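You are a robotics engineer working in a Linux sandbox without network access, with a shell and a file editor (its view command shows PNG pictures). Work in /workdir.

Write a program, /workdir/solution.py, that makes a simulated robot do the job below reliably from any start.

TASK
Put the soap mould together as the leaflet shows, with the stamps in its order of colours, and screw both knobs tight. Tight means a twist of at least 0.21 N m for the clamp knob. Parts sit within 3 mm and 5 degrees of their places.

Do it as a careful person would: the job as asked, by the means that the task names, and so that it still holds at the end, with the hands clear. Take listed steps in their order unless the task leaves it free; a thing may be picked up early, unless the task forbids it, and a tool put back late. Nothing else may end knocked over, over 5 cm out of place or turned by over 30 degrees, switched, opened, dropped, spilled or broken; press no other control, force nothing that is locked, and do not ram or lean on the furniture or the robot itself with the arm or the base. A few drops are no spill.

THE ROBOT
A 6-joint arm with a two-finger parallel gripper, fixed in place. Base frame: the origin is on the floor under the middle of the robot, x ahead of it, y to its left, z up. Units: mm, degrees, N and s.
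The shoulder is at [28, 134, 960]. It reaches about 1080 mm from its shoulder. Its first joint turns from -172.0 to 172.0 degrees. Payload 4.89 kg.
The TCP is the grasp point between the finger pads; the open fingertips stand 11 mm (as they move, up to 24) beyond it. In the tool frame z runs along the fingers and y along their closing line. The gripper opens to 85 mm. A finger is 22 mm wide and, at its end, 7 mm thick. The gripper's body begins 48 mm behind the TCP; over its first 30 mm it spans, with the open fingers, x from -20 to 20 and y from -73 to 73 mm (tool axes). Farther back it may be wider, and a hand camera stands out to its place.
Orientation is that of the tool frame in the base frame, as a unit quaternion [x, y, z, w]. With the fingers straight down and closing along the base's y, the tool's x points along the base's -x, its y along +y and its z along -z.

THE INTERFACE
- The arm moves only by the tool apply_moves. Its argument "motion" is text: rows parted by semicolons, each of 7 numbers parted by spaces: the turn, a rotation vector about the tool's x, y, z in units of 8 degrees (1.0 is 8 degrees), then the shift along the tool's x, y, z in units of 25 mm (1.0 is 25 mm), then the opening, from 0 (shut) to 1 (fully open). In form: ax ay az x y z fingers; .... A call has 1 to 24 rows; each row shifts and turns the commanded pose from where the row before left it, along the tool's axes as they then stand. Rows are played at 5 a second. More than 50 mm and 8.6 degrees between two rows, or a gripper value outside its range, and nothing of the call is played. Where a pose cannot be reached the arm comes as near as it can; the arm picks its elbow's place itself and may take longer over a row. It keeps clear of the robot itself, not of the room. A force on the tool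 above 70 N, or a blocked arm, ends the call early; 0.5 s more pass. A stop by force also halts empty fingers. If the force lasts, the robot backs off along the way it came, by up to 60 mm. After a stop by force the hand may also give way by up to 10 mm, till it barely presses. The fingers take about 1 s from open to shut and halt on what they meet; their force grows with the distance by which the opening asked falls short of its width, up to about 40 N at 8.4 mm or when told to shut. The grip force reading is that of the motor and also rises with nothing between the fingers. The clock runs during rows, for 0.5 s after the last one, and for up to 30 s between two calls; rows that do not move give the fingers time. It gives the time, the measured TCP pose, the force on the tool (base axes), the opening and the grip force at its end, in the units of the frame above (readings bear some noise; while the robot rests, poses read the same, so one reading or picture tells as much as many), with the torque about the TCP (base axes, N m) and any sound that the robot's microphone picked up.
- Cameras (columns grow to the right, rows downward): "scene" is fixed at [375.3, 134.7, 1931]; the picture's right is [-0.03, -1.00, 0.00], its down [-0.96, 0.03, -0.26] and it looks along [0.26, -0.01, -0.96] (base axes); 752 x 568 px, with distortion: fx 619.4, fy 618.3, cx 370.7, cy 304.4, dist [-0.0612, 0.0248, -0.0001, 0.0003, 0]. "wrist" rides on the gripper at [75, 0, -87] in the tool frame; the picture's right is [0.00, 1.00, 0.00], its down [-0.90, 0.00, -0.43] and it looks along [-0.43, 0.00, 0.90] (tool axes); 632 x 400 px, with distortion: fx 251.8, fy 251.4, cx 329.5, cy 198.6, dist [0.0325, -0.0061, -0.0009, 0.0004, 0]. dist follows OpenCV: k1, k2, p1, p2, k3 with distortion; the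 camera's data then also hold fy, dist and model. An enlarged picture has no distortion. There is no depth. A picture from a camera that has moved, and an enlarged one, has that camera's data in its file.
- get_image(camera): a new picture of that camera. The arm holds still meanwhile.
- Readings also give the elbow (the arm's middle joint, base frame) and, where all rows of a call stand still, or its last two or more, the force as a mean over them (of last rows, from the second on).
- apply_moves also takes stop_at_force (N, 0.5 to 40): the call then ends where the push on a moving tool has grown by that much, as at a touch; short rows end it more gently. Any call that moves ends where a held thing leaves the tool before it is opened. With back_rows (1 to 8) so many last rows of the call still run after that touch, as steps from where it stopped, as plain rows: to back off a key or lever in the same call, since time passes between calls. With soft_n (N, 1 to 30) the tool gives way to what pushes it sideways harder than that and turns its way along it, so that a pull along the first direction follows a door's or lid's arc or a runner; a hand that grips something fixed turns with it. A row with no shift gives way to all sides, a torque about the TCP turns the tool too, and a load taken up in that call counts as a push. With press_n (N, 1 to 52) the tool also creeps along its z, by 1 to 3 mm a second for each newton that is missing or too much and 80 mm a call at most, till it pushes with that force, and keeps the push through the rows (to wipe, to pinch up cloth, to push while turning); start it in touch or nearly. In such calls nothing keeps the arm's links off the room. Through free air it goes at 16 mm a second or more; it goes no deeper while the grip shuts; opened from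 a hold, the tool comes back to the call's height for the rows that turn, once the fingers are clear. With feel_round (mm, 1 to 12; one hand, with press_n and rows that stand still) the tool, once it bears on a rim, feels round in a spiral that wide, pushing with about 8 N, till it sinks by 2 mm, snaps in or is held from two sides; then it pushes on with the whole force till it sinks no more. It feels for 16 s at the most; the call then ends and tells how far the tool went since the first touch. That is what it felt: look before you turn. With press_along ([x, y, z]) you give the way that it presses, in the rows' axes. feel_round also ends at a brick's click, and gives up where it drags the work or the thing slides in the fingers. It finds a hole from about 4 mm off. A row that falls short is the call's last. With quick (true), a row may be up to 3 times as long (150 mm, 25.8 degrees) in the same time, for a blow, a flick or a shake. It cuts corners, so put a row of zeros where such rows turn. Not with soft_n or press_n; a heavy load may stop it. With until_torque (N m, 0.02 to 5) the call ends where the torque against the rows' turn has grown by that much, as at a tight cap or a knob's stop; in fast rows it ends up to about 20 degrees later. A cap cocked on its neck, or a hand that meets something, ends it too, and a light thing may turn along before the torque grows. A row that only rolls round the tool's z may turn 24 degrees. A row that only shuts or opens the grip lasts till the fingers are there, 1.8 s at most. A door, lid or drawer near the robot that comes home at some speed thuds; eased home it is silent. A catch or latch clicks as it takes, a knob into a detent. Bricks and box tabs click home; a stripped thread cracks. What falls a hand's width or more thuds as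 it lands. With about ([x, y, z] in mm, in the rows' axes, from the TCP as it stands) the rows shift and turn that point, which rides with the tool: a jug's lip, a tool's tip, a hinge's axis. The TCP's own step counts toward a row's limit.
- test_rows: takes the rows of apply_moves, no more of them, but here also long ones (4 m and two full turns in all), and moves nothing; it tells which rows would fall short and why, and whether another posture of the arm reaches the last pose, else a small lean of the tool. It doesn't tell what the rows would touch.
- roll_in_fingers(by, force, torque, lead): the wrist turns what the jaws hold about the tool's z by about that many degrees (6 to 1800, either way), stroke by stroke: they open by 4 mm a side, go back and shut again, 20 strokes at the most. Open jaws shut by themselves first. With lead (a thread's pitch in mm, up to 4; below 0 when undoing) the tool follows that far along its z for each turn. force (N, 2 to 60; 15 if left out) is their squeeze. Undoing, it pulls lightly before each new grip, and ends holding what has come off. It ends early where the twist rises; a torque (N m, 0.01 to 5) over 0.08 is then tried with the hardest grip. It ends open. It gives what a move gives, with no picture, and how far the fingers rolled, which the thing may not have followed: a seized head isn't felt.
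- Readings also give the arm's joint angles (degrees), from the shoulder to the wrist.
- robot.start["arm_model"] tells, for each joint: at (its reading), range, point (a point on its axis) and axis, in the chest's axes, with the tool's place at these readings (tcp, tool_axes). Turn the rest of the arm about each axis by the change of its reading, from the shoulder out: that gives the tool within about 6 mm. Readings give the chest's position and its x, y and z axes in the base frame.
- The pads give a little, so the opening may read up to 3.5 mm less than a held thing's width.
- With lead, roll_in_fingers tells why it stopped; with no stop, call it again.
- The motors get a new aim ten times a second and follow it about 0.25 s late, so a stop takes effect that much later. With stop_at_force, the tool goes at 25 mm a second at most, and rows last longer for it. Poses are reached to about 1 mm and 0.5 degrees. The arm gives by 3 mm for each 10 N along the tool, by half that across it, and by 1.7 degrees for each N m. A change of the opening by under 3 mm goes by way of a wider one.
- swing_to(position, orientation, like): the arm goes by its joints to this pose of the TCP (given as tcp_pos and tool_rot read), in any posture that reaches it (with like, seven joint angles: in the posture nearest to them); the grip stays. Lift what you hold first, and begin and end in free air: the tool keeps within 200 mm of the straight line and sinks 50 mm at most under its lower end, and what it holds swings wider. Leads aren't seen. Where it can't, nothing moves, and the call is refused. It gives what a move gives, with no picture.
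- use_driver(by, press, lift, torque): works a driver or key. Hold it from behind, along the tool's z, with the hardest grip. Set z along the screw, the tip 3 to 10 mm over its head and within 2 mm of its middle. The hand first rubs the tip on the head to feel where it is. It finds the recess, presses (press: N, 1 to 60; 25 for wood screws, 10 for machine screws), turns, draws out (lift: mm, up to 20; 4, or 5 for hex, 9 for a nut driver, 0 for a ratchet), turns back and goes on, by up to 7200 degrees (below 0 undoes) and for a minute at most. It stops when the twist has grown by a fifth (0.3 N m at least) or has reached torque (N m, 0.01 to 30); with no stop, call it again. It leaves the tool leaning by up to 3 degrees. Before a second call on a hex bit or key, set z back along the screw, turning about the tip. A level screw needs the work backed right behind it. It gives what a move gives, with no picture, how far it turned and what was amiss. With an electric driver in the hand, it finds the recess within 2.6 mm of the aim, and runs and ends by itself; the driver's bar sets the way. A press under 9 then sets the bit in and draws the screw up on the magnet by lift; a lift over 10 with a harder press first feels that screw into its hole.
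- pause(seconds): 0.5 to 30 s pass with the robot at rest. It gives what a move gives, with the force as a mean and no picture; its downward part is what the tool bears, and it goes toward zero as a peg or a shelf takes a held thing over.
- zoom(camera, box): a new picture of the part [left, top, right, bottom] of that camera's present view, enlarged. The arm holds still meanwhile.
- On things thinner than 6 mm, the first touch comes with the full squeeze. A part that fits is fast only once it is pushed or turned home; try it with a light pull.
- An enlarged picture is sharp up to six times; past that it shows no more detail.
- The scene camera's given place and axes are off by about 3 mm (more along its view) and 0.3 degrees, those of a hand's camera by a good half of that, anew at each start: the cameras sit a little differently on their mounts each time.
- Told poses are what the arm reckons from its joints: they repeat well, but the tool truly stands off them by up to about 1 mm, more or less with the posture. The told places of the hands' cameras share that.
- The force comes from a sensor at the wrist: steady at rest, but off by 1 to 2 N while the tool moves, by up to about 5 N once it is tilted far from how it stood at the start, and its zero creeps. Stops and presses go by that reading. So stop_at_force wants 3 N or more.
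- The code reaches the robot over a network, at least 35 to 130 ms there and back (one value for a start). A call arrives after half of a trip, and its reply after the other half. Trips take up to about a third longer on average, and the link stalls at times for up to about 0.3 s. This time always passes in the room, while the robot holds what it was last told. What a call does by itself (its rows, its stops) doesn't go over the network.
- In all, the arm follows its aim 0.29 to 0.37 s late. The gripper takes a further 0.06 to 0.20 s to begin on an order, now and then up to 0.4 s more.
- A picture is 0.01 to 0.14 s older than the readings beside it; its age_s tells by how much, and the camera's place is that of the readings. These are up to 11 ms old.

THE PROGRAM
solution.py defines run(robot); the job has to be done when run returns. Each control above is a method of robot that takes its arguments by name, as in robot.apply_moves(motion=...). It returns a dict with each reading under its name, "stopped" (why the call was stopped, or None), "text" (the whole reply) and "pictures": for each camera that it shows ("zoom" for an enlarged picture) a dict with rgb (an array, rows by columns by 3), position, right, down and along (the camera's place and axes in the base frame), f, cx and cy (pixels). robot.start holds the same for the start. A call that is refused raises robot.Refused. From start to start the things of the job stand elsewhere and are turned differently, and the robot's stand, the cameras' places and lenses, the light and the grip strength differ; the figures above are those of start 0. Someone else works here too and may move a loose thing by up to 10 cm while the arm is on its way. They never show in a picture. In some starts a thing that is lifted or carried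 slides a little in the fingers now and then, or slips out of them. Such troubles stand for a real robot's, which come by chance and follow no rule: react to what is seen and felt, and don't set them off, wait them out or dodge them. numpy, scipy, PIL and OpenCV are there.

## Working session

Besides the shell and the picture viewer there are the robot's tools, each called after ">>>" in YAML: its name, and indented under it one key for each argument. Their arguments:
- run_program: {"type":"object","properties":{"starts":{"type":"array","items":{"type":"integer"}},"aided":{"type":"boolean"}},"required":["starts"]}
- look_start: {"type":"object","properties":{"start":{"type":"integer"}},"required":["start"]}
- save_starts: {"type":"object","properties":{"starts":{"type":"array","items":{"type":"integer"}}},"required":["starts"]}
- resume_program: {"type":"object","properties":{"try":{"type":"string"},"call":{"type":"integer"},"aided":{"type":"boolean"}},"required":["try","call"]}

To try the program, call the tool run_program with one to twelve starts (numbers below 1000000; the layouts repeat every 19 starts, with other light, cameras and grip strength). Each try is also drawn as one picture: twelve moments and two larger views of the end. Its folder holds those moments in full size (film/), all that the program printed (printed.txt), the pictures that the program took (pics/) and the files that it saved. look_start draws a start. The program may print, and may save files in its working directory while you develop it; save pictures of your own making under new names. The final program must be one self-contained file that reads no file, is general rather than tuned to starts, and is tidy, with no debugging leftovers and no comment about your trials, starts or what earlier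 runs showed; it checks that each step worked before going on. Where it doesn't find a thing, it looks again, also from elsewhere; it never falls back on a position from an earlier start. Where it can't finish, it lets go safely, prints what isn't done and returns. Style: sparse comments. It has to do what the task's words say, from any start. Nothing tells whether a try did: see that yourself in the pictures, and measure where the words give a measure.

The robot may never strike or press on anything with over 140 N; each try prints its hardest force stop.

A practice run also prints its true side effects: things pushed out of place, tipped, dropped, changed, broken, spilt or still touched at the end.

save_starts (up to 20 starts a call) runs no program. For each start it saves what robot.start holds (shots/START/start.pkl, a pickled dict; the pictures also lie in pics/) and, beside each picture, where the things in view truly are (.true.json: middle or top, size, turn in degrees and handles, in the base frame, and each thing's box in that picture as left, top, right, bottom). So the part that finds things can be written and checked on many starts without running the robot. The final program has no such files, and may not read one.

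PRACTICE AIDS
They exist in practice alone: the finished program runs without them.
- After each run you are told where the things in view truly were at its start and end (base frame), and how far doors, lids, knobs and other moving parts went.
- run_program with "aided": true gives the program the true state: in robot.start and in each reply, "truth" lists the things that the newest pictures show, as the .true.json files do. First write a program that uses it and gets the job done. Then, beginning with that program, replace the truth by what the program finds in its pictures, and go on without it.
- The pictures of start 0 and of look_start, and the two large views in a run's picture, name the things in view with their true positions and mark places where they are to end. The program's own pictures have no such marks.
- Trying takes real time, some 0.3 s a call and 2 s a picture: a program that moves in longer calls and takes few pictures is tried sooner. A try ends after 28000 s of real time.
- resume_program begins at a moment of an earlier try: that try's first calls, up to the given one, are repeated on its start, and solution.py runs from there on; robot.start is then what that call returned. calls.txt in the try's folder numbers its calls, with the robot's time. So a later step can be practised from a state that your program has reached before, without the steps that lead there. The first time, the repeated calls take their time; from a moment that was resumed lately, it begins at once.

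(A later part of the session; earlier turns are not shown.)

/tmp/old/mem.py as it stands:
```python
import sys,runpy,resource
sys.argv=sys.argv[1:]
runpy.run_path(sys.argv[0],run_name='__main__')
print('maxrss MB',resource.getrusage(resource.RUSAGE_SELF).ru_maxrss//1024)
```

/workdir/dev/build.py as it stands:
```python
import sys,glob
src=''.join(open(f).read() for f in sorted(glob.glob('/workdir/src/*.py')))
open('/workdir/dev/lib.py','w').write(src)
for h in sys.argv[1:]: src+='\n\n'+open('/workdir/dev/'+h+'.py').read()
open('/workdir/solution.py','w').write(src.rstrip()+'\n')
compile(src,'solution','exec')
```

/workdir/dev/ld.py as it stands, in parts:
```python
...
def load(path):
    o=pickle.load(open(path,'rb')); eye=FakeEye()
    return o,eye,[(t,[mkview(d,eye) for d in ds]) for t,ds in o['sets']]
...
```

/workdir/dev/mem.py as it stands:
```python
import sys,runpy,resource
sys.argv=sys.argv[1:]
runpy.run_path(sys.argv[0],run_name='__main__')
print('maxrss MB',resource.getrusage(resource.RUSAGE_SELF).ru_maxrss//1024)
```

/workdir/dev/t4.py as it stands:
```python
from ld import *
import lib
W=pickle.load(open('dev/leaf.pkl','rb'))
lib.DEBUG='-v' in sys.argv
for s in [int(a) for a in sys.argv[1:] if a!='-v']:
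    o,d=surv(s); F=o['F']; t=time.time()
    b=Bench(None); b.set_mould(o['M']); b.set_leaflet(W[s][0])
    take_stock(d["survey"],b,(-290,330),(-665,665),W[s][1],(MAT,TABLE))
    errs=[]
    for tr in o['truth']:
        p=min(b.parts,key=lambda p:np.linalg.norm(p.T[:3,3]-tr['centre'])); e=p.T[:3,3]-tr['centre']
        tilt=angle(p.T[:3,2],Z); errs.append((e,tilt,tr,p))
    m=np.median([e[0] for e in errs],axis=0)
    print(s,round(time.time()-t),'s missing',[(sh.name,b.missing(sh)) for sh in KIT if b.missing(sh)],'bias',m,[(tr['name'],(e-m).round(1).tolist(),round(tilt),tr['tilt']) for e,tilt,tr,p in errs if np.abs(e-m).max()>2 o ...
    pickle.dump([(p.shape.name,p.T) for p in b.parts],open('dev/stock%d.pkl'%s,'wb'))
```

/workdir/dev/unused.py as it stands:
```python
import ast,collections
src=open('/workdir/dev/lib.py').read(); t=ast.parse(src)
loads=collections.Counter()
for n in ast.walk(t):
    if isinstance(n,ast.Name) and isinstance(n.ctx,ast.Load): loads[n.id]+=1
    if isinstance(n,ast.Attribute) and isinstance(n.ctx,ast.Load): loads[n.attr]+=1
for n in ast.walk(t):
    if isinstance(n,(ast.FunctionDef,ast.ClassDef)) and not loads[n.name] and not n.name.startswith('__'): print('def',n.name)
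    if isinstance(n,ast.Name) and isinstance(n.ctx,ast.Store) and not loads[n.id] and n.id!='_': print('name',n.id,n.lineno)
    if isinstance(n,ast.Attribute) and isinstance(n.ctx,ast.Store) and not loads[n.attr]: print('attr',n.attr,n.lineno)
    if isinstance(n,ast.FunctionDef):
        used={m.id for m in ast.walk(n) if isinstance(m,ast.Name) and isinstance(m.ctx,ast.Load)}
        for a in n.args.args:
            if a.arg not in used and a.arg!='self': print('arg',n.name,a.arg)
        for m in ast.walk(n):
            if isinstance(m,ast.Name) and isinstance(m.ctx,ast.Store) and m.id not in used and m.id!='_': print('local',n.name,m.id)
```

```bash
cd /workdir && sleep 30; tail -1 /tmp/t4a.txt; cp -r src src_ctx14 && python dev/build.py && python dev/unused.py; awk 'length>120' solution.py; grep -n -i "debug\|pickle\|open(\|truth\|start [0-9]" solution.py; head -40 solution.py; wc -l solution.py; ./py dev/mem.py dev/t4.py 29
```

```text
28 112 s missing [] bias [0.49 1.84 1.42] []
def run
"""Assembles the soap mould from its leaflet. Units: mm, degrees, N; poses are 4 x 4 matrices."""
import functools
import itertools

import cv2
import numpy as np
from scipy import ndimage, optimize
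from scipy.spatial.transform import Rotation

X, Y, Z = np.eye(3)


class Trouble(Exception):
    """A step went wrong in a way that a new look and a new try may mend."""


class Jam(Trouble):
    """A part was offered to its place and did not go in."""


# ---------------------------------------------------------------- poses

def unit(v):
    return v / (np.linalg.norm(v, axis=-1, keepdims=True) + 1e-12)


def pose(rotation, position):
    T = np.eye(4)
    T[:3, :3], T[:3, 3] = rotation, position
    return T


def shift(x=0.0, y=0.0, z=0.0):
    return pose(np.eye(3), (x, y, z))


def turn(axis, degrees):
    return pose(cv2.Rodrigues(np.radians(degrees) * np.asarray(axis, float))[0], 0)


2249 solution.py
29 105 s missing [] bias [ 0.32 -0.83 -0.81] []
maxrss MB 259
```

>>> run_program:
  starts: [310,311,312,313,314,315,316,317,318,319]
  aided: false

```text
start 310: the program ran to its end; ended at 1300 s after 675 calls; force stops 0; side effects: none; picture: runs/042_start310/film.png
truly, at the start (base frame, mm): mould side middle [467.0, 325.0, 771.0], turned -90.0 degrees; mould end middle [555.0, 540.0, 769.0], turned 0.0 degrees; clamp bar middle [734.0, -16.0, 755.0], turned -94.0 degrees; mould side middle [415.0, 325.0, 771.0], turned -90.0 degrees; mould end middle [555.0, 584.0, 769.0], turned 0.0 degrees; clamp bar middle [602.0, -102.0, 759.0], turned 88.0 degrees; long divider middle [555.0, 627.0, 769.0], turned 0.0 degrees; short divider middle [555.0, 666.0, 769.0], turned 0.0 degrees; short divider middle [555.0, 705.0, 769.0], turned 0.0 degrees; short divider middle [555.0, 744.0, 769.0], turned 0.0 degrees; flower stamp middle [457.0, -216.0, 746.0], turned 165.0 degrees; star stamp middle [365.0, 368.0, 752.0], turned -7.0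 degrees; ring stamp middle [386.0, -58.0, 755.0], turned -179.0 degrees; pearl stamp middle [563.0, -4.0, 755.0], turned 133.0 degrees; ring stamp middle [549.0, 73.0, 755.0], turned -49.0 degrees; pearl stamp middle [363.0, 76.0, 751.0], turned -171.0 degrees
truly, at the end (base frame, mm): mould side middle [693.0, 326.0, 784.0], turned 90.0 degrees; mould end middle [615.0, 449.0, 787.0], turned 180.0 degrees; clamp bar middle [615.0, 464.0, 809.0], turned -90.0 degrees; mould side middle [537.0, 326.0, 784.0], turned -90.0 degrees; mould end middle [615.0, 203.0, 787.0], turned 0.0 degrees; clamp bar middle [615.0, 186.0, 809.0], turned 90.0 degrees; long divider middle [615.0, 326.0, 787.0], turned 90.0 degrees; short divider middle [615.0, 326.0, 787.0], turned 0.0 degrees; short divider middle [615.0, 386.0, 787.0], turned 0.0 degrees; short divider middle [615.0, 266.0, 787.0], turned 0.0 degrees; flower stamp middle [577.0, 296.0, 773.0], turned -135.0 degrees; star stamp middle [652.0, 356.0, 773.0], turned -23.0 degrees; ring stamp middle [578.0, 415.0, 773.0], turned -118.0 degrees; pearl stamp middle [652.0, 236.0, 773.0], turned 163.0 degrees; ring stamp middle [652.0, 295.0, 773.0], turned -34.0 degrees; pearl stamp middle [578.0, 355.0, 773.0], turned -156.0 degrees
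The mould is together and both knobs are tight.

start 311: the program ran to its end; ended at 1331 s after 694 calls; force stops 0; side effects: none; picture: runs/042_start311/film.png
truly, at the start (base frame, mm): mould side middle [617.0, 275.0, 771.0], turned -90.0 degrees; mould end middle [705.0, 490.0, 769.0], turned 0.0 degrees; clamp bar middle [765.0, -75.0, 759.0], turned -90.0 degrees; mould side middle [565.0, 275.0, 771.0], turned -90.0 degrees; mould end middle [705.0, 534.0, 769.0], turned 0.0 degrees; clamp bar middle [682.0, -234.0, 755.0], turned -176.0 degrees; long divider middle [705.0, 577.0, 769.0], turned 0.0 degrees; short divider middle [705.0, 616.0, 769.0], turned 0.0 degrees; short divider middle [705.0, 655.0, 769.0], turned 0.0 degrees; short divider middle [705.0, 694.0, 769.0], turned 0.0 degrees; flower stamp middle [522.0, 40.0, 754.0], turned 14.0 degrees; star stamp middle [526.0, -153.0, 755.0], turned 165.0 degrees; ring stamp middle [645.0, 58.0, 755.0], turned -64.0 degrees; pearl stamp middle [732.0, -14.0, 755.0], turned 48.0 degrees; ring stamp middle [602.0, -173.0, 755.0], turned 149.0 degrees; pearl stamp middle [774.0, 53.0, 755.0], turned -40.0 degrees
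truly, at the end (base frame, mm): mould side middle [842.0, 274.0, 784.0], turned 90.0 degrees; mould end middle [765.0, 398.0, 787.0], turned 180.0 degrees; clamp bar middle [765.0, 414.0, 809.0], turned -90.0 degrees; mould side middle [687.0, 275.0, 784.0], turned -90.0 degrees; mould end middle [765.0, 151.0, 787.0], turned 0.0 degrees; clamp bar middle [764.0, 135.0, 809.0], turned -90.0 degrees; long divider middle [764.0, 275.0, 787.0], turned 90.0 degrees; short divider middle [765.0, 274.0, 787.0], turned 0.0 degrees; short divider middle [765.0, 335.0, 787.0], turned 180.0 degrees; short divider middle [765.0, 215.0, 787.0], turned 180.0 degrees; flower stamp middle [802.0, 364.0, 773.0], turned 25.0 degrees; star stamp middle [727.0, 184.0, 773.0], turned -165.0 degrees; ring stamp middle [801.0, 244.0, 773.0], turned -33.0 degrees; pearl stamp middle [727.0, 305.0, 773.0], turned 78.0 degrees; ring stamp middle [727.0, 364.0, 773.0], turned -166.0 degrees; pearl stamp middle [801.0, 184.0, 773.0], turned -25.0 degrees
The mould is together and both knobs are tight.

start 312: the program ran to its end; ended at 1306 s after 718 calls; force stops 0; side effects: none; picture: runs/042_start312/film.png
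truly, at the start (base frame, mm): mould side middle [667.0, 125.0, 771.0], turned -90.0 degrees; mould end middle [755.0, 340.0, 769.0], turned 0.0 degrees; clamp bar middle [815.0, -225.0, 759.0], turned -90.0 degrees; mould side middle [619.0, 221.0, 771.0], turned -85.0 degrees; mould end middle [748.0, 625.0, 765.0], turned 49.0 degrees; clamp bar middle [815.0, -291.0, 759.0], turned -90.0 degrees; long divider middle [755.0, 427.0, 769.0], turned 0.0 degrees; short divider middle [755.0, 466.0, 769.0], turned 0.0 degrees; short divider middle [755.0, 505.0, 769.0], turned 0.0 degrees; short divider middle [755.0, 544.0, 769.0], turned 0.0 degrees; flower stamp middle [741.0, -161.0, 755.0], turned -143.0 degrees; star stamp middle [541.0, 19.0, 746.0], turned 107.0 degrees; ring stamp middle [571.0, -382.0, 746.0], turned -6.0 degrees; pearl stamp middle [653.0, -301.0, 755.0], turned 13.0 degrees; ring stamp middle [869.0, -85.0, 755.0], turned -2.0 degrees; pearl stamp middle [649.0, -65.0, 755.0], turned -10.0 degrees
truly, at the end (base frame, mm): mould side middle [893.0, 125.0, 784.0], turned 90.0 degrees; mould end middle [815.0, 248.0, 787.0], turned -180.0 degrees; clamp bar middle [815.0, 264.0, 809.0], turned -90.0 degrees; mould side middle [738.0, 125.0, 784.0], turned -90.0 degrees; mould end middle [816.0, 2.0, 787.0], turned 0.0 degrees; clamp bar middle [815.0, -14.0, 809.0], turned -90.0 degrees; long divider middle [815.0, 125.0, 787.0], turned -90.0 degrees; short divider middle [815.0, 125.0, 787.0], turned 0.0 degrees; short divider middle [815.0, 185.0, 787.0], turned 0.0 degrees; short divider middle [816.0, 65.0, 787.0], turned 0.0 degrees; flower stamp middle [852.0, 215.0, 773.0], turned -108.0 degrees; star stamp middle [779.0,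 35.0, 773.0], turned 111.0 degrees; ring stamp middle [778.0, 215.0, 773.0], turned 40.0 degrees; pearl stamp middle [778.0, 155.0, 773.0], turned 58.0 degrees; ring stamp middle [852.0, 95.0, 773.0], turned -2.0 degrees; pearl stamp middle [853.0, 35.0, 773.0], turned -43.0 degrees
Trying again: the move ended early: stopped in row 8: the held thing left the tool; the commanded pose is now the measured one.
The mould is together and both knobs are tight.

start 313: the program ran to its end; ended at 1555 s after 869 calls; force stops 0; side effects: none; picture: runs/042_start313/film.png
truly, at the start (base frame, mm): mould side middle [430.0, 364.0, 771.0], turned 88.0 degrees; mould end middle [605.0, 540.0, 769.0], turned 0.0 degrees; clamp bar middle [665.0, -25.0, 759.0], turned -90.0 degrees; mould side middle [493.0, 258.0, 771.0], turned 91.0 degrees; mould end middle [605.0, 584.0, 769.0], turned 0.0 degrees; clamp bar middle [713.0, -97.0, 755.0], turned 82.0 degrees; long divider middle [605.0, 627.0, 769.0], turned 0.0 degrees; short divider middle [605.0, 666.0, 769.0], turned 0.0 degrees; short divider middle [605.0, 705.0, 769.0], turned 0.0 degrees; short divider middle [605.0, 744.0, 769.0], turned 0.0 degrees; flower stamp middle [621.0, -222.0, 746.0], turned -90.0 degrees; star stamp middle [420.0, -47.0, 754.0], turned 100.0 degrees; ring stamp middle [416.0, -124.0, 752.0], turned 50.0 degrees; pearl stamp middle [793.0, 52.0, 752.0], turned -26.0 degrees; ring stamp middle [394.0, 151.0, 746.0], turned -116.0 degrees; pearl stamp middle [482.0, -197.0, 746.0], turned 18.0 degrees
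truly, at the end (base frame, mm): mould side middle [587.0, 325.0, 784.0], turned -90.0 degrees; mould end middle [665.0, 202.0, 787.0], turned -180.0 degrees; clamp bar middle [665.0, 464.0, 809.0], turned -90.0 degrees; mould side middle [743.0, 325.0, 784.0], turned 90.0 degrees; mould end middle [665.0, 448.0, 787.0], turned -180.0 degrees; clamp bar middle [665.0, 186.0, 809.0], turned 90.0 degrees; long divider middle [665.0, 325.0, 787.0], turned 90.0 degrees; short divider middle [665.0, 325.0, 787.0], turned 0.0 degrees; short divider middle [665.0, 265.0, 787.0], turned 0.0 degrees; short divider middle [665.0, 385.0, 787.0], turned 0.0 degrees; flower stamp middle [628.0, 296.0, 773.0], turned -45.0 degrees; star stamp middle [628.0, 235.0, 773.0], turned 162.0 degrees; ring stamp middle [628.0, 415.0, 773.0], turned 90.0 degrees; pearl stamp middle [702.0, 235.0, 773.0], turned -10.0 degrees; ring stamp middle [702.0, 295.0, 773.0], turned -116.0 degrees; pearl stamp middle [628.0, 355.0, 773.0], turned 78.0 degrees
Trying again: the mould end has slid in the fingers.
Trying again: the mould end has left the fingers.
Trying again: the short divider does not go in.
The mould is together and both knobs are tight.

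start 314: the program ran to its end; ended at 1235 s after 689 calls; force stops 0; side effects: none; picture: runs/042_start314/film.png
truly, at the start (base frame, mm): mould side middle [467.0, 125.0, 771.0], turned -90.0 degrees; mould end middle [555.0, 340.0, 769.0], turned 0.0 degrees; clamp bar middle [615.0, -225.0, 759.0], turned -90.0 degrees; mould side middle [415.0, 125.0, 771.0], turned -90.0 degrees; mould end middle [555.0, 384.0, 769.0], turned 0.0 degrees; clamp bar middle [615.0, -291.0, 759.0], turned -90.0 degrees; long divider middle [555.0, 427.0, 769.0], turned 0.0 degrees; short divider middle [555.0, 466.0, 769.0], turned 0.0 degrees; short divider middle [555.0, 505.0, 769.0], turned 0.0 degrees; short divider middle [555.0, 544.0, 769.0], turned 0.0 degrees; flower stamp middle [362.0, -140.0, 751.0], turned -2.0 degrees; star stamp middle [364.0, 99.0, 752.0], turned 98.0 degrees; ring stamp middle [363.0, -211.0, 751.0], turned -37.0 degrees; pearl stamp middle [685.0, -130.0, 755.0], turned 75.0 degrees; ring stamp middle [749.0, -227.0, 751.0], turned 45.0 degrees; pearl stamp middle [483.0, -203.0, 755.0], turned -27.0 degrees
truly, at the end (base frame, mm): mould side middle [693.0, 125.0, 784.0], turned 90.0 degrees; mould end middle [615.0, 248.0, 787.0], turned -180.0 degrees; clamp bar middle [615.0, 265.0, 809.0], turned -90.0 degrees; mould side middle [537.0, 125.0, 784.0], turned -90.0 degrees; mould end middle [615.0, 2.0, 787.0], turned 0.0 degrees; clamp bar middle [616.0, -14.0, 809.0], turned -90.0 degrees; long divider middle [615.0, 125.0, 787.0], turned -90.0 degrees; short divider middle [615.0, 125.0, 787.0], turned 0.0 degrees; short divider middle [615.0, 185.0, 787.0], turned 0.0 degrees; short divider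 middle [615.0, 65.0, 787.0], turned 0.0 degrees; flower stamp middle [652.0, 216.0, 773.0], turned 30.0 degrees; star stamp middle [652.0, 155.0, 773.0], turned 98.0 degrees; ring stamp middle [578.0, 215.0, 773.0], turned -4.0 degrees; pearl stamp middle [652.0, 35.0, 773.0], turned 106.0 degrees; ring stamp middle [652.0, 95.0, 773.0], turned 58.0 degrees; pearl stamp middle [578.0, 155.0, 773.0], turned 18.0 degrees
The mould is together and both knobs are tight.

start 315: the program ran to its end; ended at 1335 s after 676 calls; force stops 0; side effects: none; picture: runs/042_start315/film.png
truly, at the start (base frame, mm): mould side middle [386.0, 333.0, 771.0], turned 91.0 degrees; mould end middle [591.0, 491.0, 769.0], turned -180.0 degrees; clamp bar middle [662.0, -10.0, 759.0], turned 3.0 degrees; mould side middle [415.0, 275.0, 771.0], turned -90.0 degrees; mould end middle [555.0, 534.0, 769.0], turned 0.0 degrees; clamp bar middle [624.0, -282.0, 750.0], turned 47.0 degrees; long divider middle [555.0, 577.0, 769.0], turned 0.0 degrees; short divider middle [555.0, 616.0, 769.0], turned 0.0 degrees; short divider middle [555.0, 655.0, 769.0], turned 0.0 degrees; short divider middle [555.0, 694.0, 769.0], turned 0.0 degrees; flower stamp middle [743.0, -42.0, 752.0], turned 8.0 degrees; star stamp middle [386.0, -224.0, 746.0], turned 119.0 degrees; ring stamp middle [427.0, -142.0, 755.0], turned -173.0 degrees; pearl stamp middle [722.0, 28.0, 755.0], turned -149.0 degrees; ring stamp middle [357.0, 38.0, 746.0], turned 61.0 degrees; pearl stamp middle [470.0, -218.0, 746.0], turned 77.0 degrees
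truly, at the end (base frame, mm): mould side middle [537.0, 275.0, 784.0], turned -90.0 degrees; mould end middle [615.0, 398.0, 787.0], turned -180.0 degrees; clamp bar middle [615.0, 414.0, 809.0], turned 91.0 degrees; mould side middle [693.0, 275.0, 784.0], turned 90.0 degrees; mould end middle [615.0, 152.0, 787.0], turned 0.0 degrees; clamp bar middle [616.0, 135.0, 809.0], turned 90.0 degrees; long divider middle [615.0, 275.0, 787.0], turned 90.0 degrees; short divider middle [615.0, 275.0, 787.0], turned 0.0 degrees; short divider middle [615.0, 335.0, 787.0], turned 0.0 degrees; short divider middle [615.0, 214.0, 787.0], turned 0.0 degrees; flower stamp middle [578.0, 245.0, 773.0], turned 38.0 degrees; star stamp middle [578.0, 184.0, 773.0], turned 179.0 degrees; ring stamp middle [577.0, 365.0, 773.0], turned -98.0 degrees; pearl stamp middle [652.0, 185.0, 773.0], turned -134.0 degrees; ring stamp middle [652.0, 245.0, 773.0], turned 76.0 degrees; pearl stamp middle [578.0, 305.0, 773.0], turned 138.0 degrees
The mould is together and both knobs are tight.

start 316: the program ran to its end; ended at 1300 s after 722 calls; force stops 0; side effects: none; picture: runs/042_start316/film.png
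truly, at the start (base frame, mm): mould side middle [517.0, 175.0, 771.0], turned -90.0 degrees; mould end middle [605.0, 390.0, 769.0], turned 0.0 degrees; clamp bar middle [665.0, -175.0, 759.0], turned -90.0 degrees; mould side middle [465.0, 175.0, 771.0], turned -90.0 degrees; mould end middle [605.0, 434.0, 769.0], turned 0.0 degrees; clamp bar middle [669.0, -253.0, 759.0], turned -94.0 degrees; long divider middle [605.0, 477.0, 769.0], turned 0.0 degrees; short divider middle [605.0, 516.0, 769.0], turned 0.0 degrees; short divider middle [605.0, 555.0, 769.0], turned 0.0 degrees; short divider middle [605.0, 594.0, 769.0], turned 0.0 degrees; flower stamp middle [665.0, -113.0, 755.0], turned 77.0 degrees; star stamp middle [439.0, -329.0, 746.0], turned -148.0 degrees; ring stamp middle [584.0, -328.0, 746.0], turned -40.0 degrees; pearl stamp middle [790.0, -77.0, 753.0], turned -119.0 degrees; ring stamp middle [422.0, 162.0, 754.0], turned -169.0 degrees; pearl stamp middle [653.0, -36.0, 755.0], turned 167.0 degrees
truly, at the end (base frame, mm): mould side middle [743.0, 176.0, 784.0], turned 90.0 degrees; mould end middle [665.0, 299.0, 787.0], turned 180.0 degrees; clamp bar middle [665.0, 314.0, 809.0], turned -90.0 degrees; mould side middle [588.0, 176.0, 784.0], turned -90.0 degrees; mould end middle [665.0, 52.0, 787.0], turned 0.0 degrees; clamp bar middle [664.0, 36.0, 809.0], turned -90.0 degrees; long divider middle [665.0, 176.0, 787.0], turned 90.0 degrees; short divider middle [665.0, 175.0, 787.0], turned 0.0 degrees; short divider middle [665.0, 235.0, 787.0], turned 0.0 degrees; short divider middle [665.0, 116.0, 787.0], turned 0.0 degrees; flower stamp middle [628.0, 145.0, 773.0], turned 105.0 degrees; star stamp middle [628.0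, 86.0, 773.0], turned -88.0 degrees; ring stamp middle [628.0, 265.0, 773.0], turned 20.0 degrees; pearl stamp middle [628.0, 205.0, 773.0], turned -122.0 degrees; ring stamp middle [702.0, 145.0, 773.0], turned 174.0 degrees; pearl stamp middle [702.0, 85.0, 773.0], turned -148.0 degrees
Trying again: the clamp bar has left the fingers.
The mould is together and both knobs are tight.

start 317: the program ran to its end; ended at 1400 s after 765 calls; force stops 0; side effects: none; picture: runs/042_start317/film.png
truly, at the start (base frame, mm): mould side middle [517.0, 175.0, 771.0], turned -90.0 degrees; mould end middle [497.0, 567.0, 769.0], turned -97.0 degrees; clamp bar middle [665.0, -175.0, 759.0], turned -90.0 degrees; mould side middle [465.0, 175.0, 771.0], turned -90.0 degrees; mould end middle [605.0, 434.0, 769.0], turned 0.0 degrees; clamp bar middle [666.0, -319.0, 755.0], turned -129.0 degrees; long divider middle [605.0, 477.0, 769.0], turned 0.0 degrees; short divider middle [605.0, 516.0, 769.0], turned 0.0 degrees; short divider middle [605.0, 555.0, 769.0], turned 0.0 degrees; short divider middle [605.0, 594.0, 769.0], turned 0.0 degrees; flower stamp middle [446.0, -256.0, 755.0], turned 50.0 degrees; star stamp middle [474.0, -78.0, 755.0], turned 141.0 degrees; ring stamp middle [617.0, -118.0, 755.0], turned -15.0 degrees; pearl stamp middle [568.0, -25.0, 755.0], turned 83.0 degrees; ring stamp middle [720.0, -122.0, 755.0], turned -24.0 degrees; pearl stamp middle [418.0, -47.0, 753.0], turned 179.0 degrees
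truly, at the end (base frame, mm): mould side middle [743.0, 175.0, 784.0], turned 90.0 degrees; mould end middle [665.0, 52.0, 787.0], turned 0.0 degrees; clamp bar middle [665.0, 314.0, 809.0], turned -90.0 degrees; mould side middle [587.0, 176.0, 784.0], turned -90.0 degrees; mould end middle [665.0, 298.0, 787.0], turned 180.0 degrees; clamp bar middle [664.0, 36.0, 809.0], turned -90.0 degrees; long divider middle [665.0, 176.0, 787.0], turned 90.0 degrees; short divider middle [665.0, 175.0, 787.0], turned 0.0 degrees; short divider middle [665.0, 235.0, 787.0], turned 0.0 degrees; short divider middle [665.0, 115.0, 787.0], turned 0.0 degrees; flower stamp middle [628.0, 145.0, 773.0], turned 96.0 degrees; star stamp middle [702.0, 205.0, 773.0], turned 171.0 degrees; ring stamp middle [628.0, 265.0, 773.0], turned 43.0 degrees; pearl stamp middle [702.0, 85.0, 773.0], turned 173.0 degrees; ring stamp middle [702.0, 145.0, 773.0], turned 36.0 degrees; pearl stamp middle [628.0, 205.0, 773.0], turned -167.0 degrees
Trying again: the move ended early: stopped in row 12: the held thing left the tool; the commanded pose is now the measured one.
Trying again: the short divider has slid in the fingers.
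The mould is together and both knobs are tight.

start 318: the program ran to its end; ended at 1366 s after 747 calls; force stops 0; side effects: none; picture: runs/042_start318/film.png
truly, at the start (base frame, mm): mould side middle [559.0, 85.0, 762.0], turned -88.0 degrees; mould end middle [664.0, 290.0, 769.0], turned 95.0 degrees; clamp bar middle [940.0, -86.0, 755.0], turned -93.0 degrees; mould side middle [615.0, 225.0, 771.0], turned -90.0 degrees; mould end middle [714.0, 772.0, 760.0], turned -87.0 degrees; clamp bar middle [815.0, -191.0, 759.0], turned -90.0 degrees; long divider middle [755.0, 527.0, 769.0], turned 0.0 degrees; short divider middle [755.0, 566.0, 769.0], turned 0.0 degrees; short divider middle [755.0, 605.0, 769.0], turned 0.0 degrees; short divider middle [755.0, 644.0, 769.0], turned 0.0 degrees; flower stamp middle [925.0, 22.0, 755.0], turned -4.0 degrees; star stamp middle [761.0, -325.0, 746.0], turned 12.0 degrees; ring stamp middle [659.0, -276.0, 746.0], turned 147.0 degrees; pearl stamp middle [828.0, 5.0, 755.0], turned 82.0 degrees; ring stamp middle [665.0, 154.0, 755.0], turned 168.0 degrees; pearl stamp middle [629.0, 28.0, 755.0], turned 41.0 degrees
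truly, at the end (base frame, mm): mould side middle [737.0, 225.0, 784.0], turned -90.0 degrees; mould end middle [814.0, 348.0, 787.0], turned 180.0 degrees; clamp bar middle [814.0, 363.0, 809.0], turned -90.0 degrees; mould side middle [892.0, 225.0, 784.0], turned 90.0 degrees; mould end middle [814.0, 102.0, 787.0], turned 0.0 degrees; clamp bar middle [814.0, 86.0, 809.0], turned -90.0 degrees; long divider middle [814.0, 225.0, 787.0], turned 90.0 degrees; short divider middle [814.0, 225.0, 787.0], turned 0.0 degrees; short divider middle [814.0, 285.0, 787.0], turned 0.0 degrees; short divider middle [814.0, 165.0, 787.0], turned 180.0 degrees; flower stamp middle [851.0, 315.0, 773.0], turned 42.0 degrees; star stamp middle [777.0, 135.0, 773.0], turned 42.0 degrees; ring stamp middle [851.0, 195.0, 773.0], turned 177.0 degrees; pearl stamp middle [851.0, 134.0, 773.0], turned 97.0 degrees; ring stamp middle [777.0, 314.0, 773.0], turned -179.0 degrees; pearl stamp middle [777.0, 255.0, 773.0], turned 86.0 degrees
Trying again: a blue stamp is not where it was.
Trying again: a blue stamp is not where it was.
The mould is together and both knobs are tight.

start 319: the program ran to its end; ended at 1376 s after 755 calls; force stops 0; side effects: none; picture: runs/042_start319/film.png
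truly, at the start (base frame, mm): mould side middle [517.0, 225.0, 771.0], turned -90.0 degrees; mould end middle [681.0, 417.0, 769.0], turned -1.0 degrees; clamp bar middle [665.0, -125.0, 759.0], turned -90.0 degrees; mould side middle [485.0, 221.0, 771.0], turned 92.0 degrees; mould end middle [605.0, 484.0, 769.0], turned 0.0 degrees; clamp bar middle [665.0, -191.0, 759.0], turned -90.0 degrees; long divider middle [605.0, 527.0, 769.0], turned 0.0 degrees; short divider middle [605.0, 566.0, 769.0], turned 0.0 degrees; short divider middle [605.0, 605.0, 769.0], turned 0.0 degrees; short divider middle [605.0, 644.0, 769.0], turned 0.0 degrees; flower stamp middle [509.0, -311.0, 746.0], turned -64.0 degrees; star stamp middle [566.0, 19.0, 755.0], turned -42.0 degrees; ring stamp middle [412.0, -41.0, 751.0], turned -111.0 degrees; pearl stamp middle [590.0, -57.0, 755.0], turned 107.0 degrees; ring stamp middle [653.0, -72.0, 755.0], turned 167.0 degrees; pearl stamp middle [410.0, 64.0, 751.0], turned 25.0 degrees
truly, at the end (base frame, mm): mould side middle [743.0, 226.0, 784.0], turned 90.0 degrees; mould end middle [664.0, 348.0, 787.0], turned -180.0 degrees; clamp bar middle [665.0, 364.0, 809.0], turned -90.0 degrees; mould side middle [587.0, 225.0, 784.0], turned -90.0 degrees; mould end middle [665.0, 102.0, 787.0], turned 0.0 degrees; clamp bar middle [665.0, 86.0, 809.0], turned -90.0 degrees; long divider middle [665.0, 225.0, 787.0], turned 90.0 degrees; short divider middle [665.0, 225.0, 787.0], turned 0.0 degrees; short divider middle [665.0, 285.0, 787.0], turned 0.0 degrees; short divider middle [665.0, 166.0, 787.0], turned 0.0 degrees; flower stamp middle [628.0, 195.0, 773.0], turned -18.0 degrees; star stamp middle [628.0, 135.0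, 773.0], turned 33.0 degrees; ring stamp middle [628.0, 315.0, 773.0], turned -98.0 degrees; pearl stamp middle [702.0, 135.0, 773.0], turned 121.0 degrees; ring stamp middle [702.0, 195.0, 773.0], turned -133.0 degrees; pearl stamp middle [628.0, 255.0, 773.0], turned 40.0 degrees
Trying again: the move ended early: stopped in row 11: the held thing left the tool; the commanded pose is now the measured one.
Trying again: the short divider has slid in the fingers.
The mould is together and both knobs are tight.
```

```bash
cd /workdir; cp solution.py dev/final_042.py; cat dev/order.py; ./py dev/order.py 042; ls runs/042_start310 runs/042_start310/film; for s in 310 311 312 313 314 315 316 317 318 319; do echo $s $(grep -c roll_in runs/042_start$s/calls.txt) $(grep -i -c "crack" runs/042_start$s/calls.txt) $(grep -i -c "thud" runs/042_start$s/calls.txt); done; grep roll_in runs/042_start310/calls.txt | cut -c1-400
```

```text
"sheet: the leaflet's panel beside the finished mould from above, for each start of a run"
import sys,glob,json,cv2,numpy as np
rows=[]
for d in sorted(glob.glob('/workdir/runs/%s_*'%sys.argv[1])):
    zs=sorted(glob.glob(d+'/pics/*_zoom.png'),key=lambda f:int(f.split('/')[-1].split('_')[0]))
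    J=[json.load(open(f[:-3]+'json')) for f in zs]
    key=lambda j:tuple(np.round(j['position']))
    early=[i for i in range(12,40) if J[i]['along'][2]>-0.7 and J[i]['along'][0]>0.7]
    leaf=cv2.resize(cv2.imread(zs[early[-1]]),(632,400))
    last=[i for i in range(len(J)-8,len(J)) if key(J[i])==key(J[-1])]
    c=np.array(J[-1]['position']); out=np.zeros((400,560,3),np.uint8)
    for i in last:
        j=J[i]; R=np.array([j['right'],j['down'],j['along']]); K=np.array([[j['f'],0,j['cx']],[0,j['f'],j['cy']],[0,0,1]])
        A=np.array([[0,-.5,20+100],[-.5,0,140],[0,0,778-c[2]]])
        im=cv2.warpPerspective(cv2.imread(zs[i]),K@R@A,(560,400),flags=cv2.INTER_LINEAR|cv2.WARP_INVERSE_MAP); m=im.any(2); out[m]=im[m]
    im=np.hstack([leaf,out]); cv2.putText(im,d[-3:],(5,30),0,1,(0,0,255),2); rows.append(cv2.resize(im,None,fx=.62,fy=.62,interpolation=cv2.INTER_AREA))
rows+=[0*rows[0]]*(len(rows)%2)
cv2.imwrite('/workdir/v/o.png',np.vstack([np.hstack(rows[i:i+2]) for i in range(0,len(rows),2)]))
runs/042_start310:
calls.txt
film
film.png
pics
printed.txt
solution.py

runs/042_start310/film:
00_0s.png
01_37s.png
02_103s.png
03_142s.png
04_198s.png
05_280s.png
06_389s.png
07_538s.png
08_738s.png
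09_864s.png
10_1070s.png
11_1300s.png
310 6 0 0
311 6 0 0
312 6 0 0
313 6 0 0
314 6 0 0
315 6 0 0
316 6 0 0
317 6 0 0
318 6 0 0
319 6 0 0
629 955.2 s roll_in_fingers
630 1014.7 s roll_in_fingers
631 1063.7 s roll_in_fingers
662 1176.4 s roll_in_fingers
663 1246.4 s roll_in_fingers
664 1288.1 s roll_in_fingers
```

View /workdir/v/o.png

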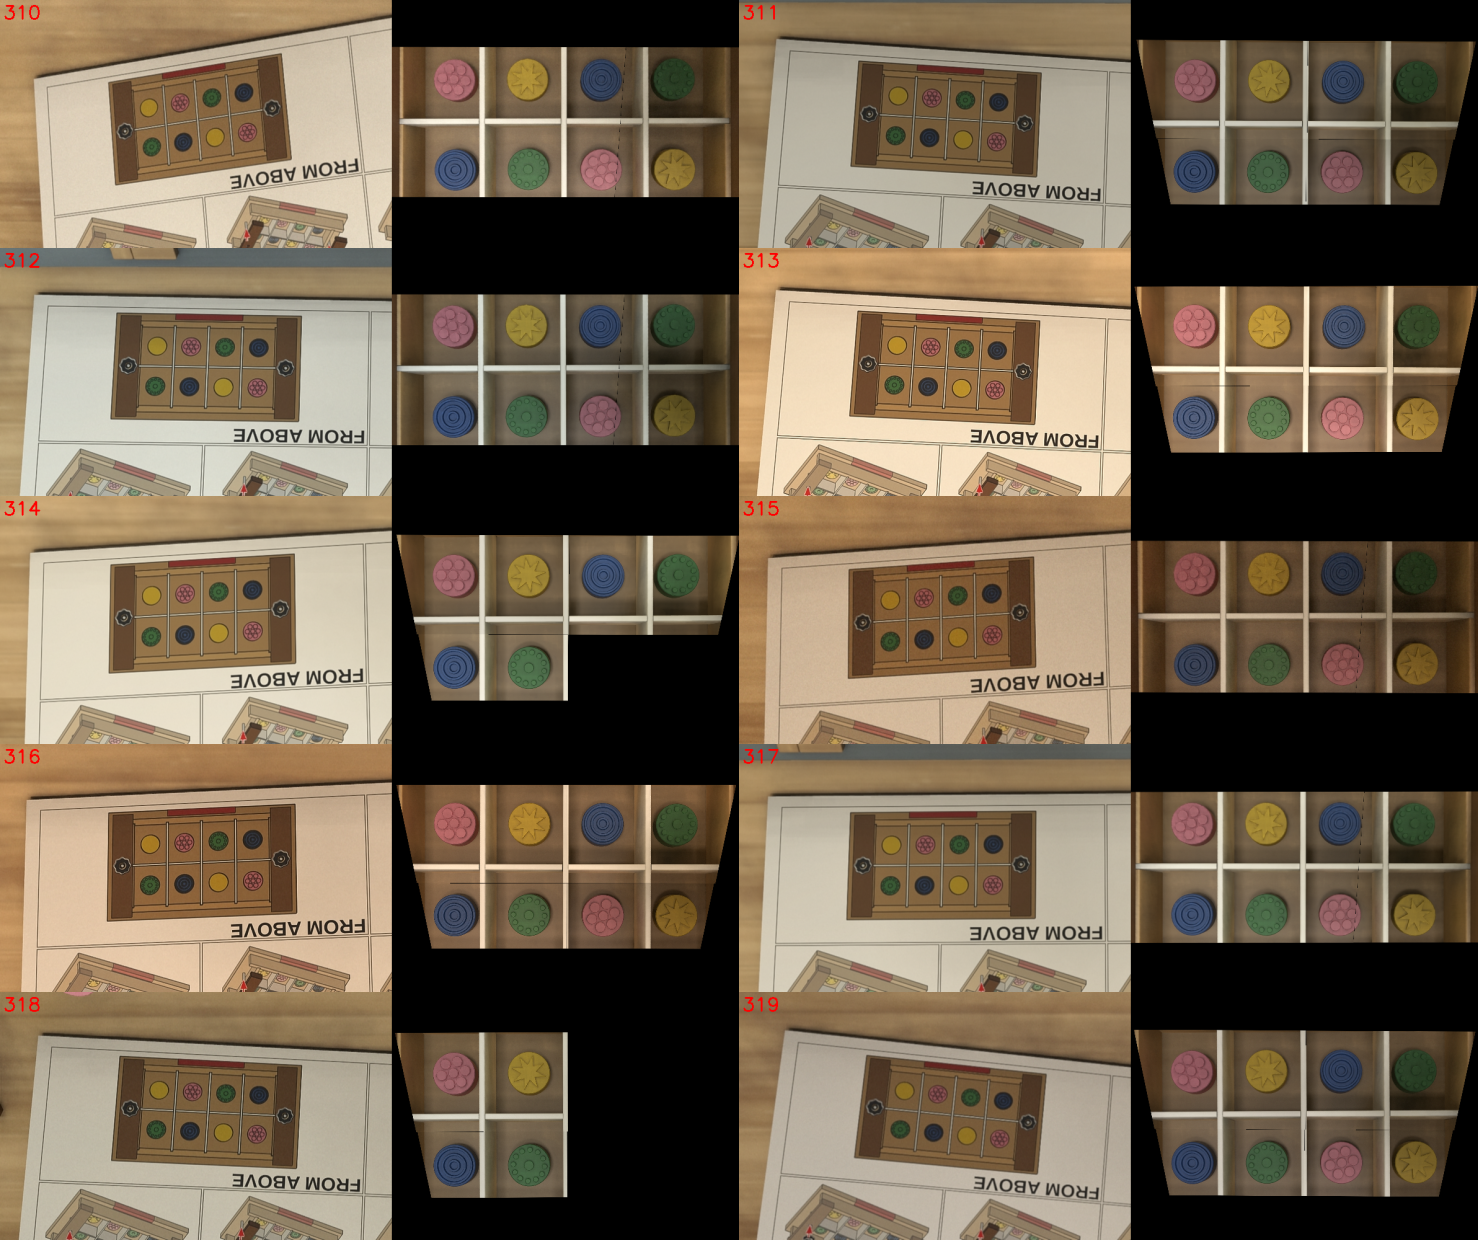

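```bash
cd /workdir && sed -i 's/last=\[i for i in range(len(J)-8,len(J)) if key(J\[i\])==key(J\[-1\])\]/last=[i for i in range(len(J)-10,len(J)) if np.linalg.norm(np.subtract(J[i]["position"],J[-1]["position"]))<3]/' dev/order.py && ./py dev/order.py 042 && python - <<'E'
import cv2,glob,numpy as np
o=cv2.imread('v/o.png'); h=o.shape[0]//5; w=o.shape[1]//2
cv2.imwrite('v/o2.png',np.vstack([o[2*h:3*h,:w],o[4*h:5*h,:w]]))
im=cv2.imread('runs/042_start314/film.png'); print(im.shape)
print(cv2.imread(sorted(glob.glob('runs/042_start314/film/*'))[-1]).shape)
E
```

```text
(1000, 1280, 3)
(400, 640, 3)
```

View /workdir/v/o2.png

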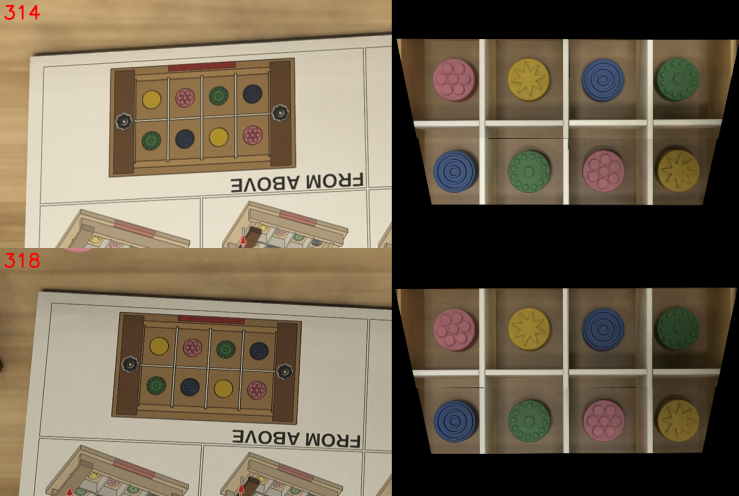

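View /workdir/runs/042_start313/film.png

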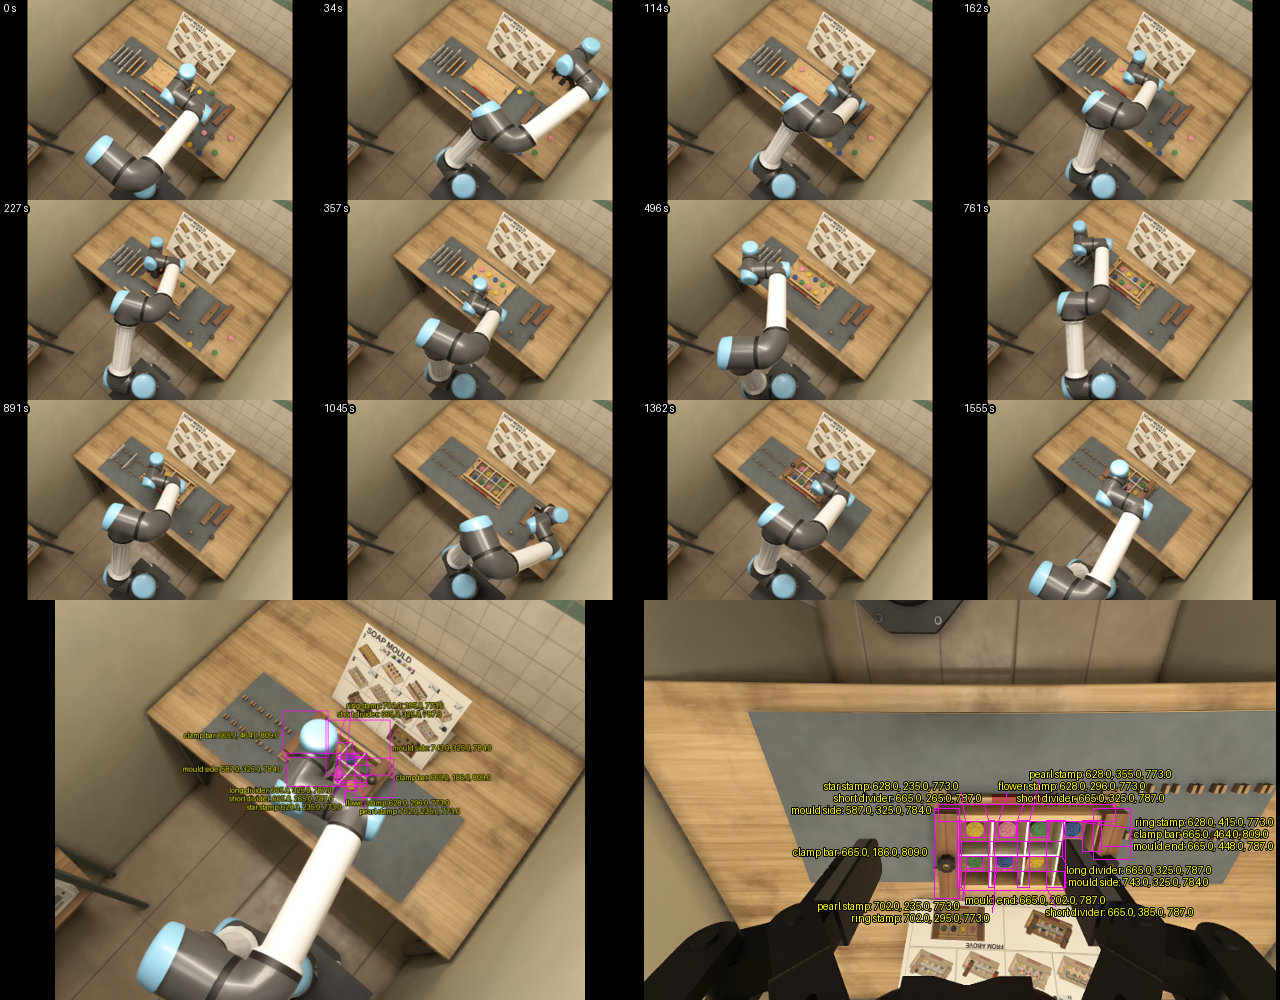

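```bash
cd /workdir && sed -n '625,675p' runs/042_start310/calls.txt | tr '\n' ';' | cut -c1-1500; echo; ls runs/042_start310/pics | grep png | tail -16; cat runs/042_start310/pics/$(ls runs/042_start310/pics | grep json | tail -1)
```

```text
625 882.5 s apply_moves;626 884.1 s apply_moves;627 885.7 s apply_moves;628 887.6 s apply_moves;629 955.2 s roll_in_fingers;630 1014.7 s roll_in_fingers;631 1063.7 s roll_in_fingers;632 1065.3 s apply_moves;633 1066.9 s apply_moves;634 1067.0 s zoom;635 1069.6 s apply_moves;636 1069.7 s zoom;637 1071.7 s apply_moves;638 1071.8 s zoom;639 1076.8 s apply_moves;640 1076.9 s zoom;641 1078.9 s apply_moves;642 1079.0 s zoom;643 1081.2 s apply_moves;644 1081.3 s zoom;645 1082.5 s apply_moves;646 1084.1 s apply_moves;647 1085.6 s apply_moves;648 1087.2 s apply_moves;649 1088.4 s apply_moves;650 1090.7 s apply_moves;651 1092.2 s apply_moves;652 1093.4 s apply_moves;653 1095.1 s apply_moves;654 1095.2 s zoom;655 1099.8 s apply_moves;656 1099.9 s zoom;657 1101.8 s apply_moves;658 1103.4 s apply_moves;659 1105.0 s apply_moves;660 1106.5 s apply_moves;661 1108.5 s apply_moves;662 1176.4 s roll_in_fingers;663 1246.4 s roll_in_fingers;664 1288.1 s roll_in_fingers;665 1289.7 s apply_moves;666 1291.3 s apply_moves;667 1291.4 s zoom;668 1293.4 s apply_moves;669 1293.5 s zoom;670 1295.5 s apply_moves;671 1295.6 s zoom;672 1297.6 s apply_moves;673 1297.7 s zoom;674 1297.8 s zoom;675 1300.2 s apply_moves;

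659_zoom.png
670_zoom.png
674_zoom.png
687_zoom.png
690_zoom.png
692_zoom.png
694_zoom.png
696_zoom.png
698_zoom.png
708_zoom.png
710_zoom.png
723_zoom.png
725_zoom.png
727_zoom.png
729_zoom.png
730_zoom.png
{"position": [594.5, 326.2, 1047.4], "right": [0.001, 1.0, 0.0005], "down": [0.9044, -0.0012, 0.4266], "along": [0.4266, 0.0001, -0.9044], "f": 769.5, "cx": 133.6, "cy": 507.4, "age_s": 0.025}
```

```bash
cd /workdir && cat > dev/knobs.py <<'E'
"sheet: the last close picture of each knob on its stud"
import sys,glob,json,cv2,numpy as np
M={310:(615,326),311:(765,275),312:(815,125),313:(665,325),314:(615,125),315:(615,275),316:(665,175),317:(665,175),318:(814,225),319:(665,225)}
tiles=[]
for d in sorted(glob.glob('/workdir/runs/%s_*'%sys.argv[1])):
    x,y=M[int(d[-3:])]
    zs=sorted(glob.glob(d+'/pics/*_zoom.png'),key=lambda f:int(f.split('/')[-1].split('_')[0]))
    for s in (1,-1):
        p=np.array([x,y+139*s,828.]); best=None
        for f in zs[-22:]:
            j=json.load(open(f[:-3]+'json')); R=np.array([j['right'],j['down'],j['along']]); q=R@(p-j['position']); im=cv2.imread(f)
            u=q[:2]/q[2]*j['f']+(j['cx'],j['cy']); r=22*j['f']/q[2]
            if q[2]>0 and r*.7<u[0]<im.shape[1]-r*.7 and r*.7<u[1]<im.shape[0]-r*.7: best=f,im,u,r
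        f,im,u,r=best; t=cv2.resize(cv2.getRectSubPix(im,(int(3*r),)*2,tuple(map(float,u))),(240,240))
        cv2.putText(t,'%s %+d'%(d[-3:],s),(3,18),0,.6,(0,0,255),2); tiles.append(t)
cv2.imwrite('/workdir/v/k.png',np.vstack([np.hstack(tiles[i:i+4]) for i in range(0,20,4)]))
E
./py dev/knobs.py 042; for s in 312 313 316 317 318 319; do echo == $s; cat runs/042_start$s/printed.txt; done; cmp solution.py runs/042_start310/solution.py && echo same
```

```text
== 312
Trying again: the move ended early: stopped in row 8: the held thing left the tool; the commanded pose is now the measured one.
The mould is together and both knobs are tight.
== 313
Trying again: the mould end has slid in the fingers.
Trying again: the mould end has left the fingers.
Trying again: the short divider does not go in.
The mould is together and both knobs are tight.
== 316
Trying again: the clamp bar has left the fingers.
The mould is together and both knobs are tight.
== 317
Trying again: the move ended early: stopped in row 12: the held thing left the tool; the commanded pose is now the measured one.
Trying again: the short divider has slid in the fingers.
The mould is together and both knobs are tight.
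== 318
Trying again: a blue stamp is not where it was.
Trying again: a blue stamp is not where it was.
The mould is together and both knobs are tight.
== 319
Trying again: the move ended early: stopped in row 11: the held thing left the tool; the commanded pose is now the measured one.
Trying again: the short divider has slid in the fingers.
The mould is together and both knobs are tight.
same
```

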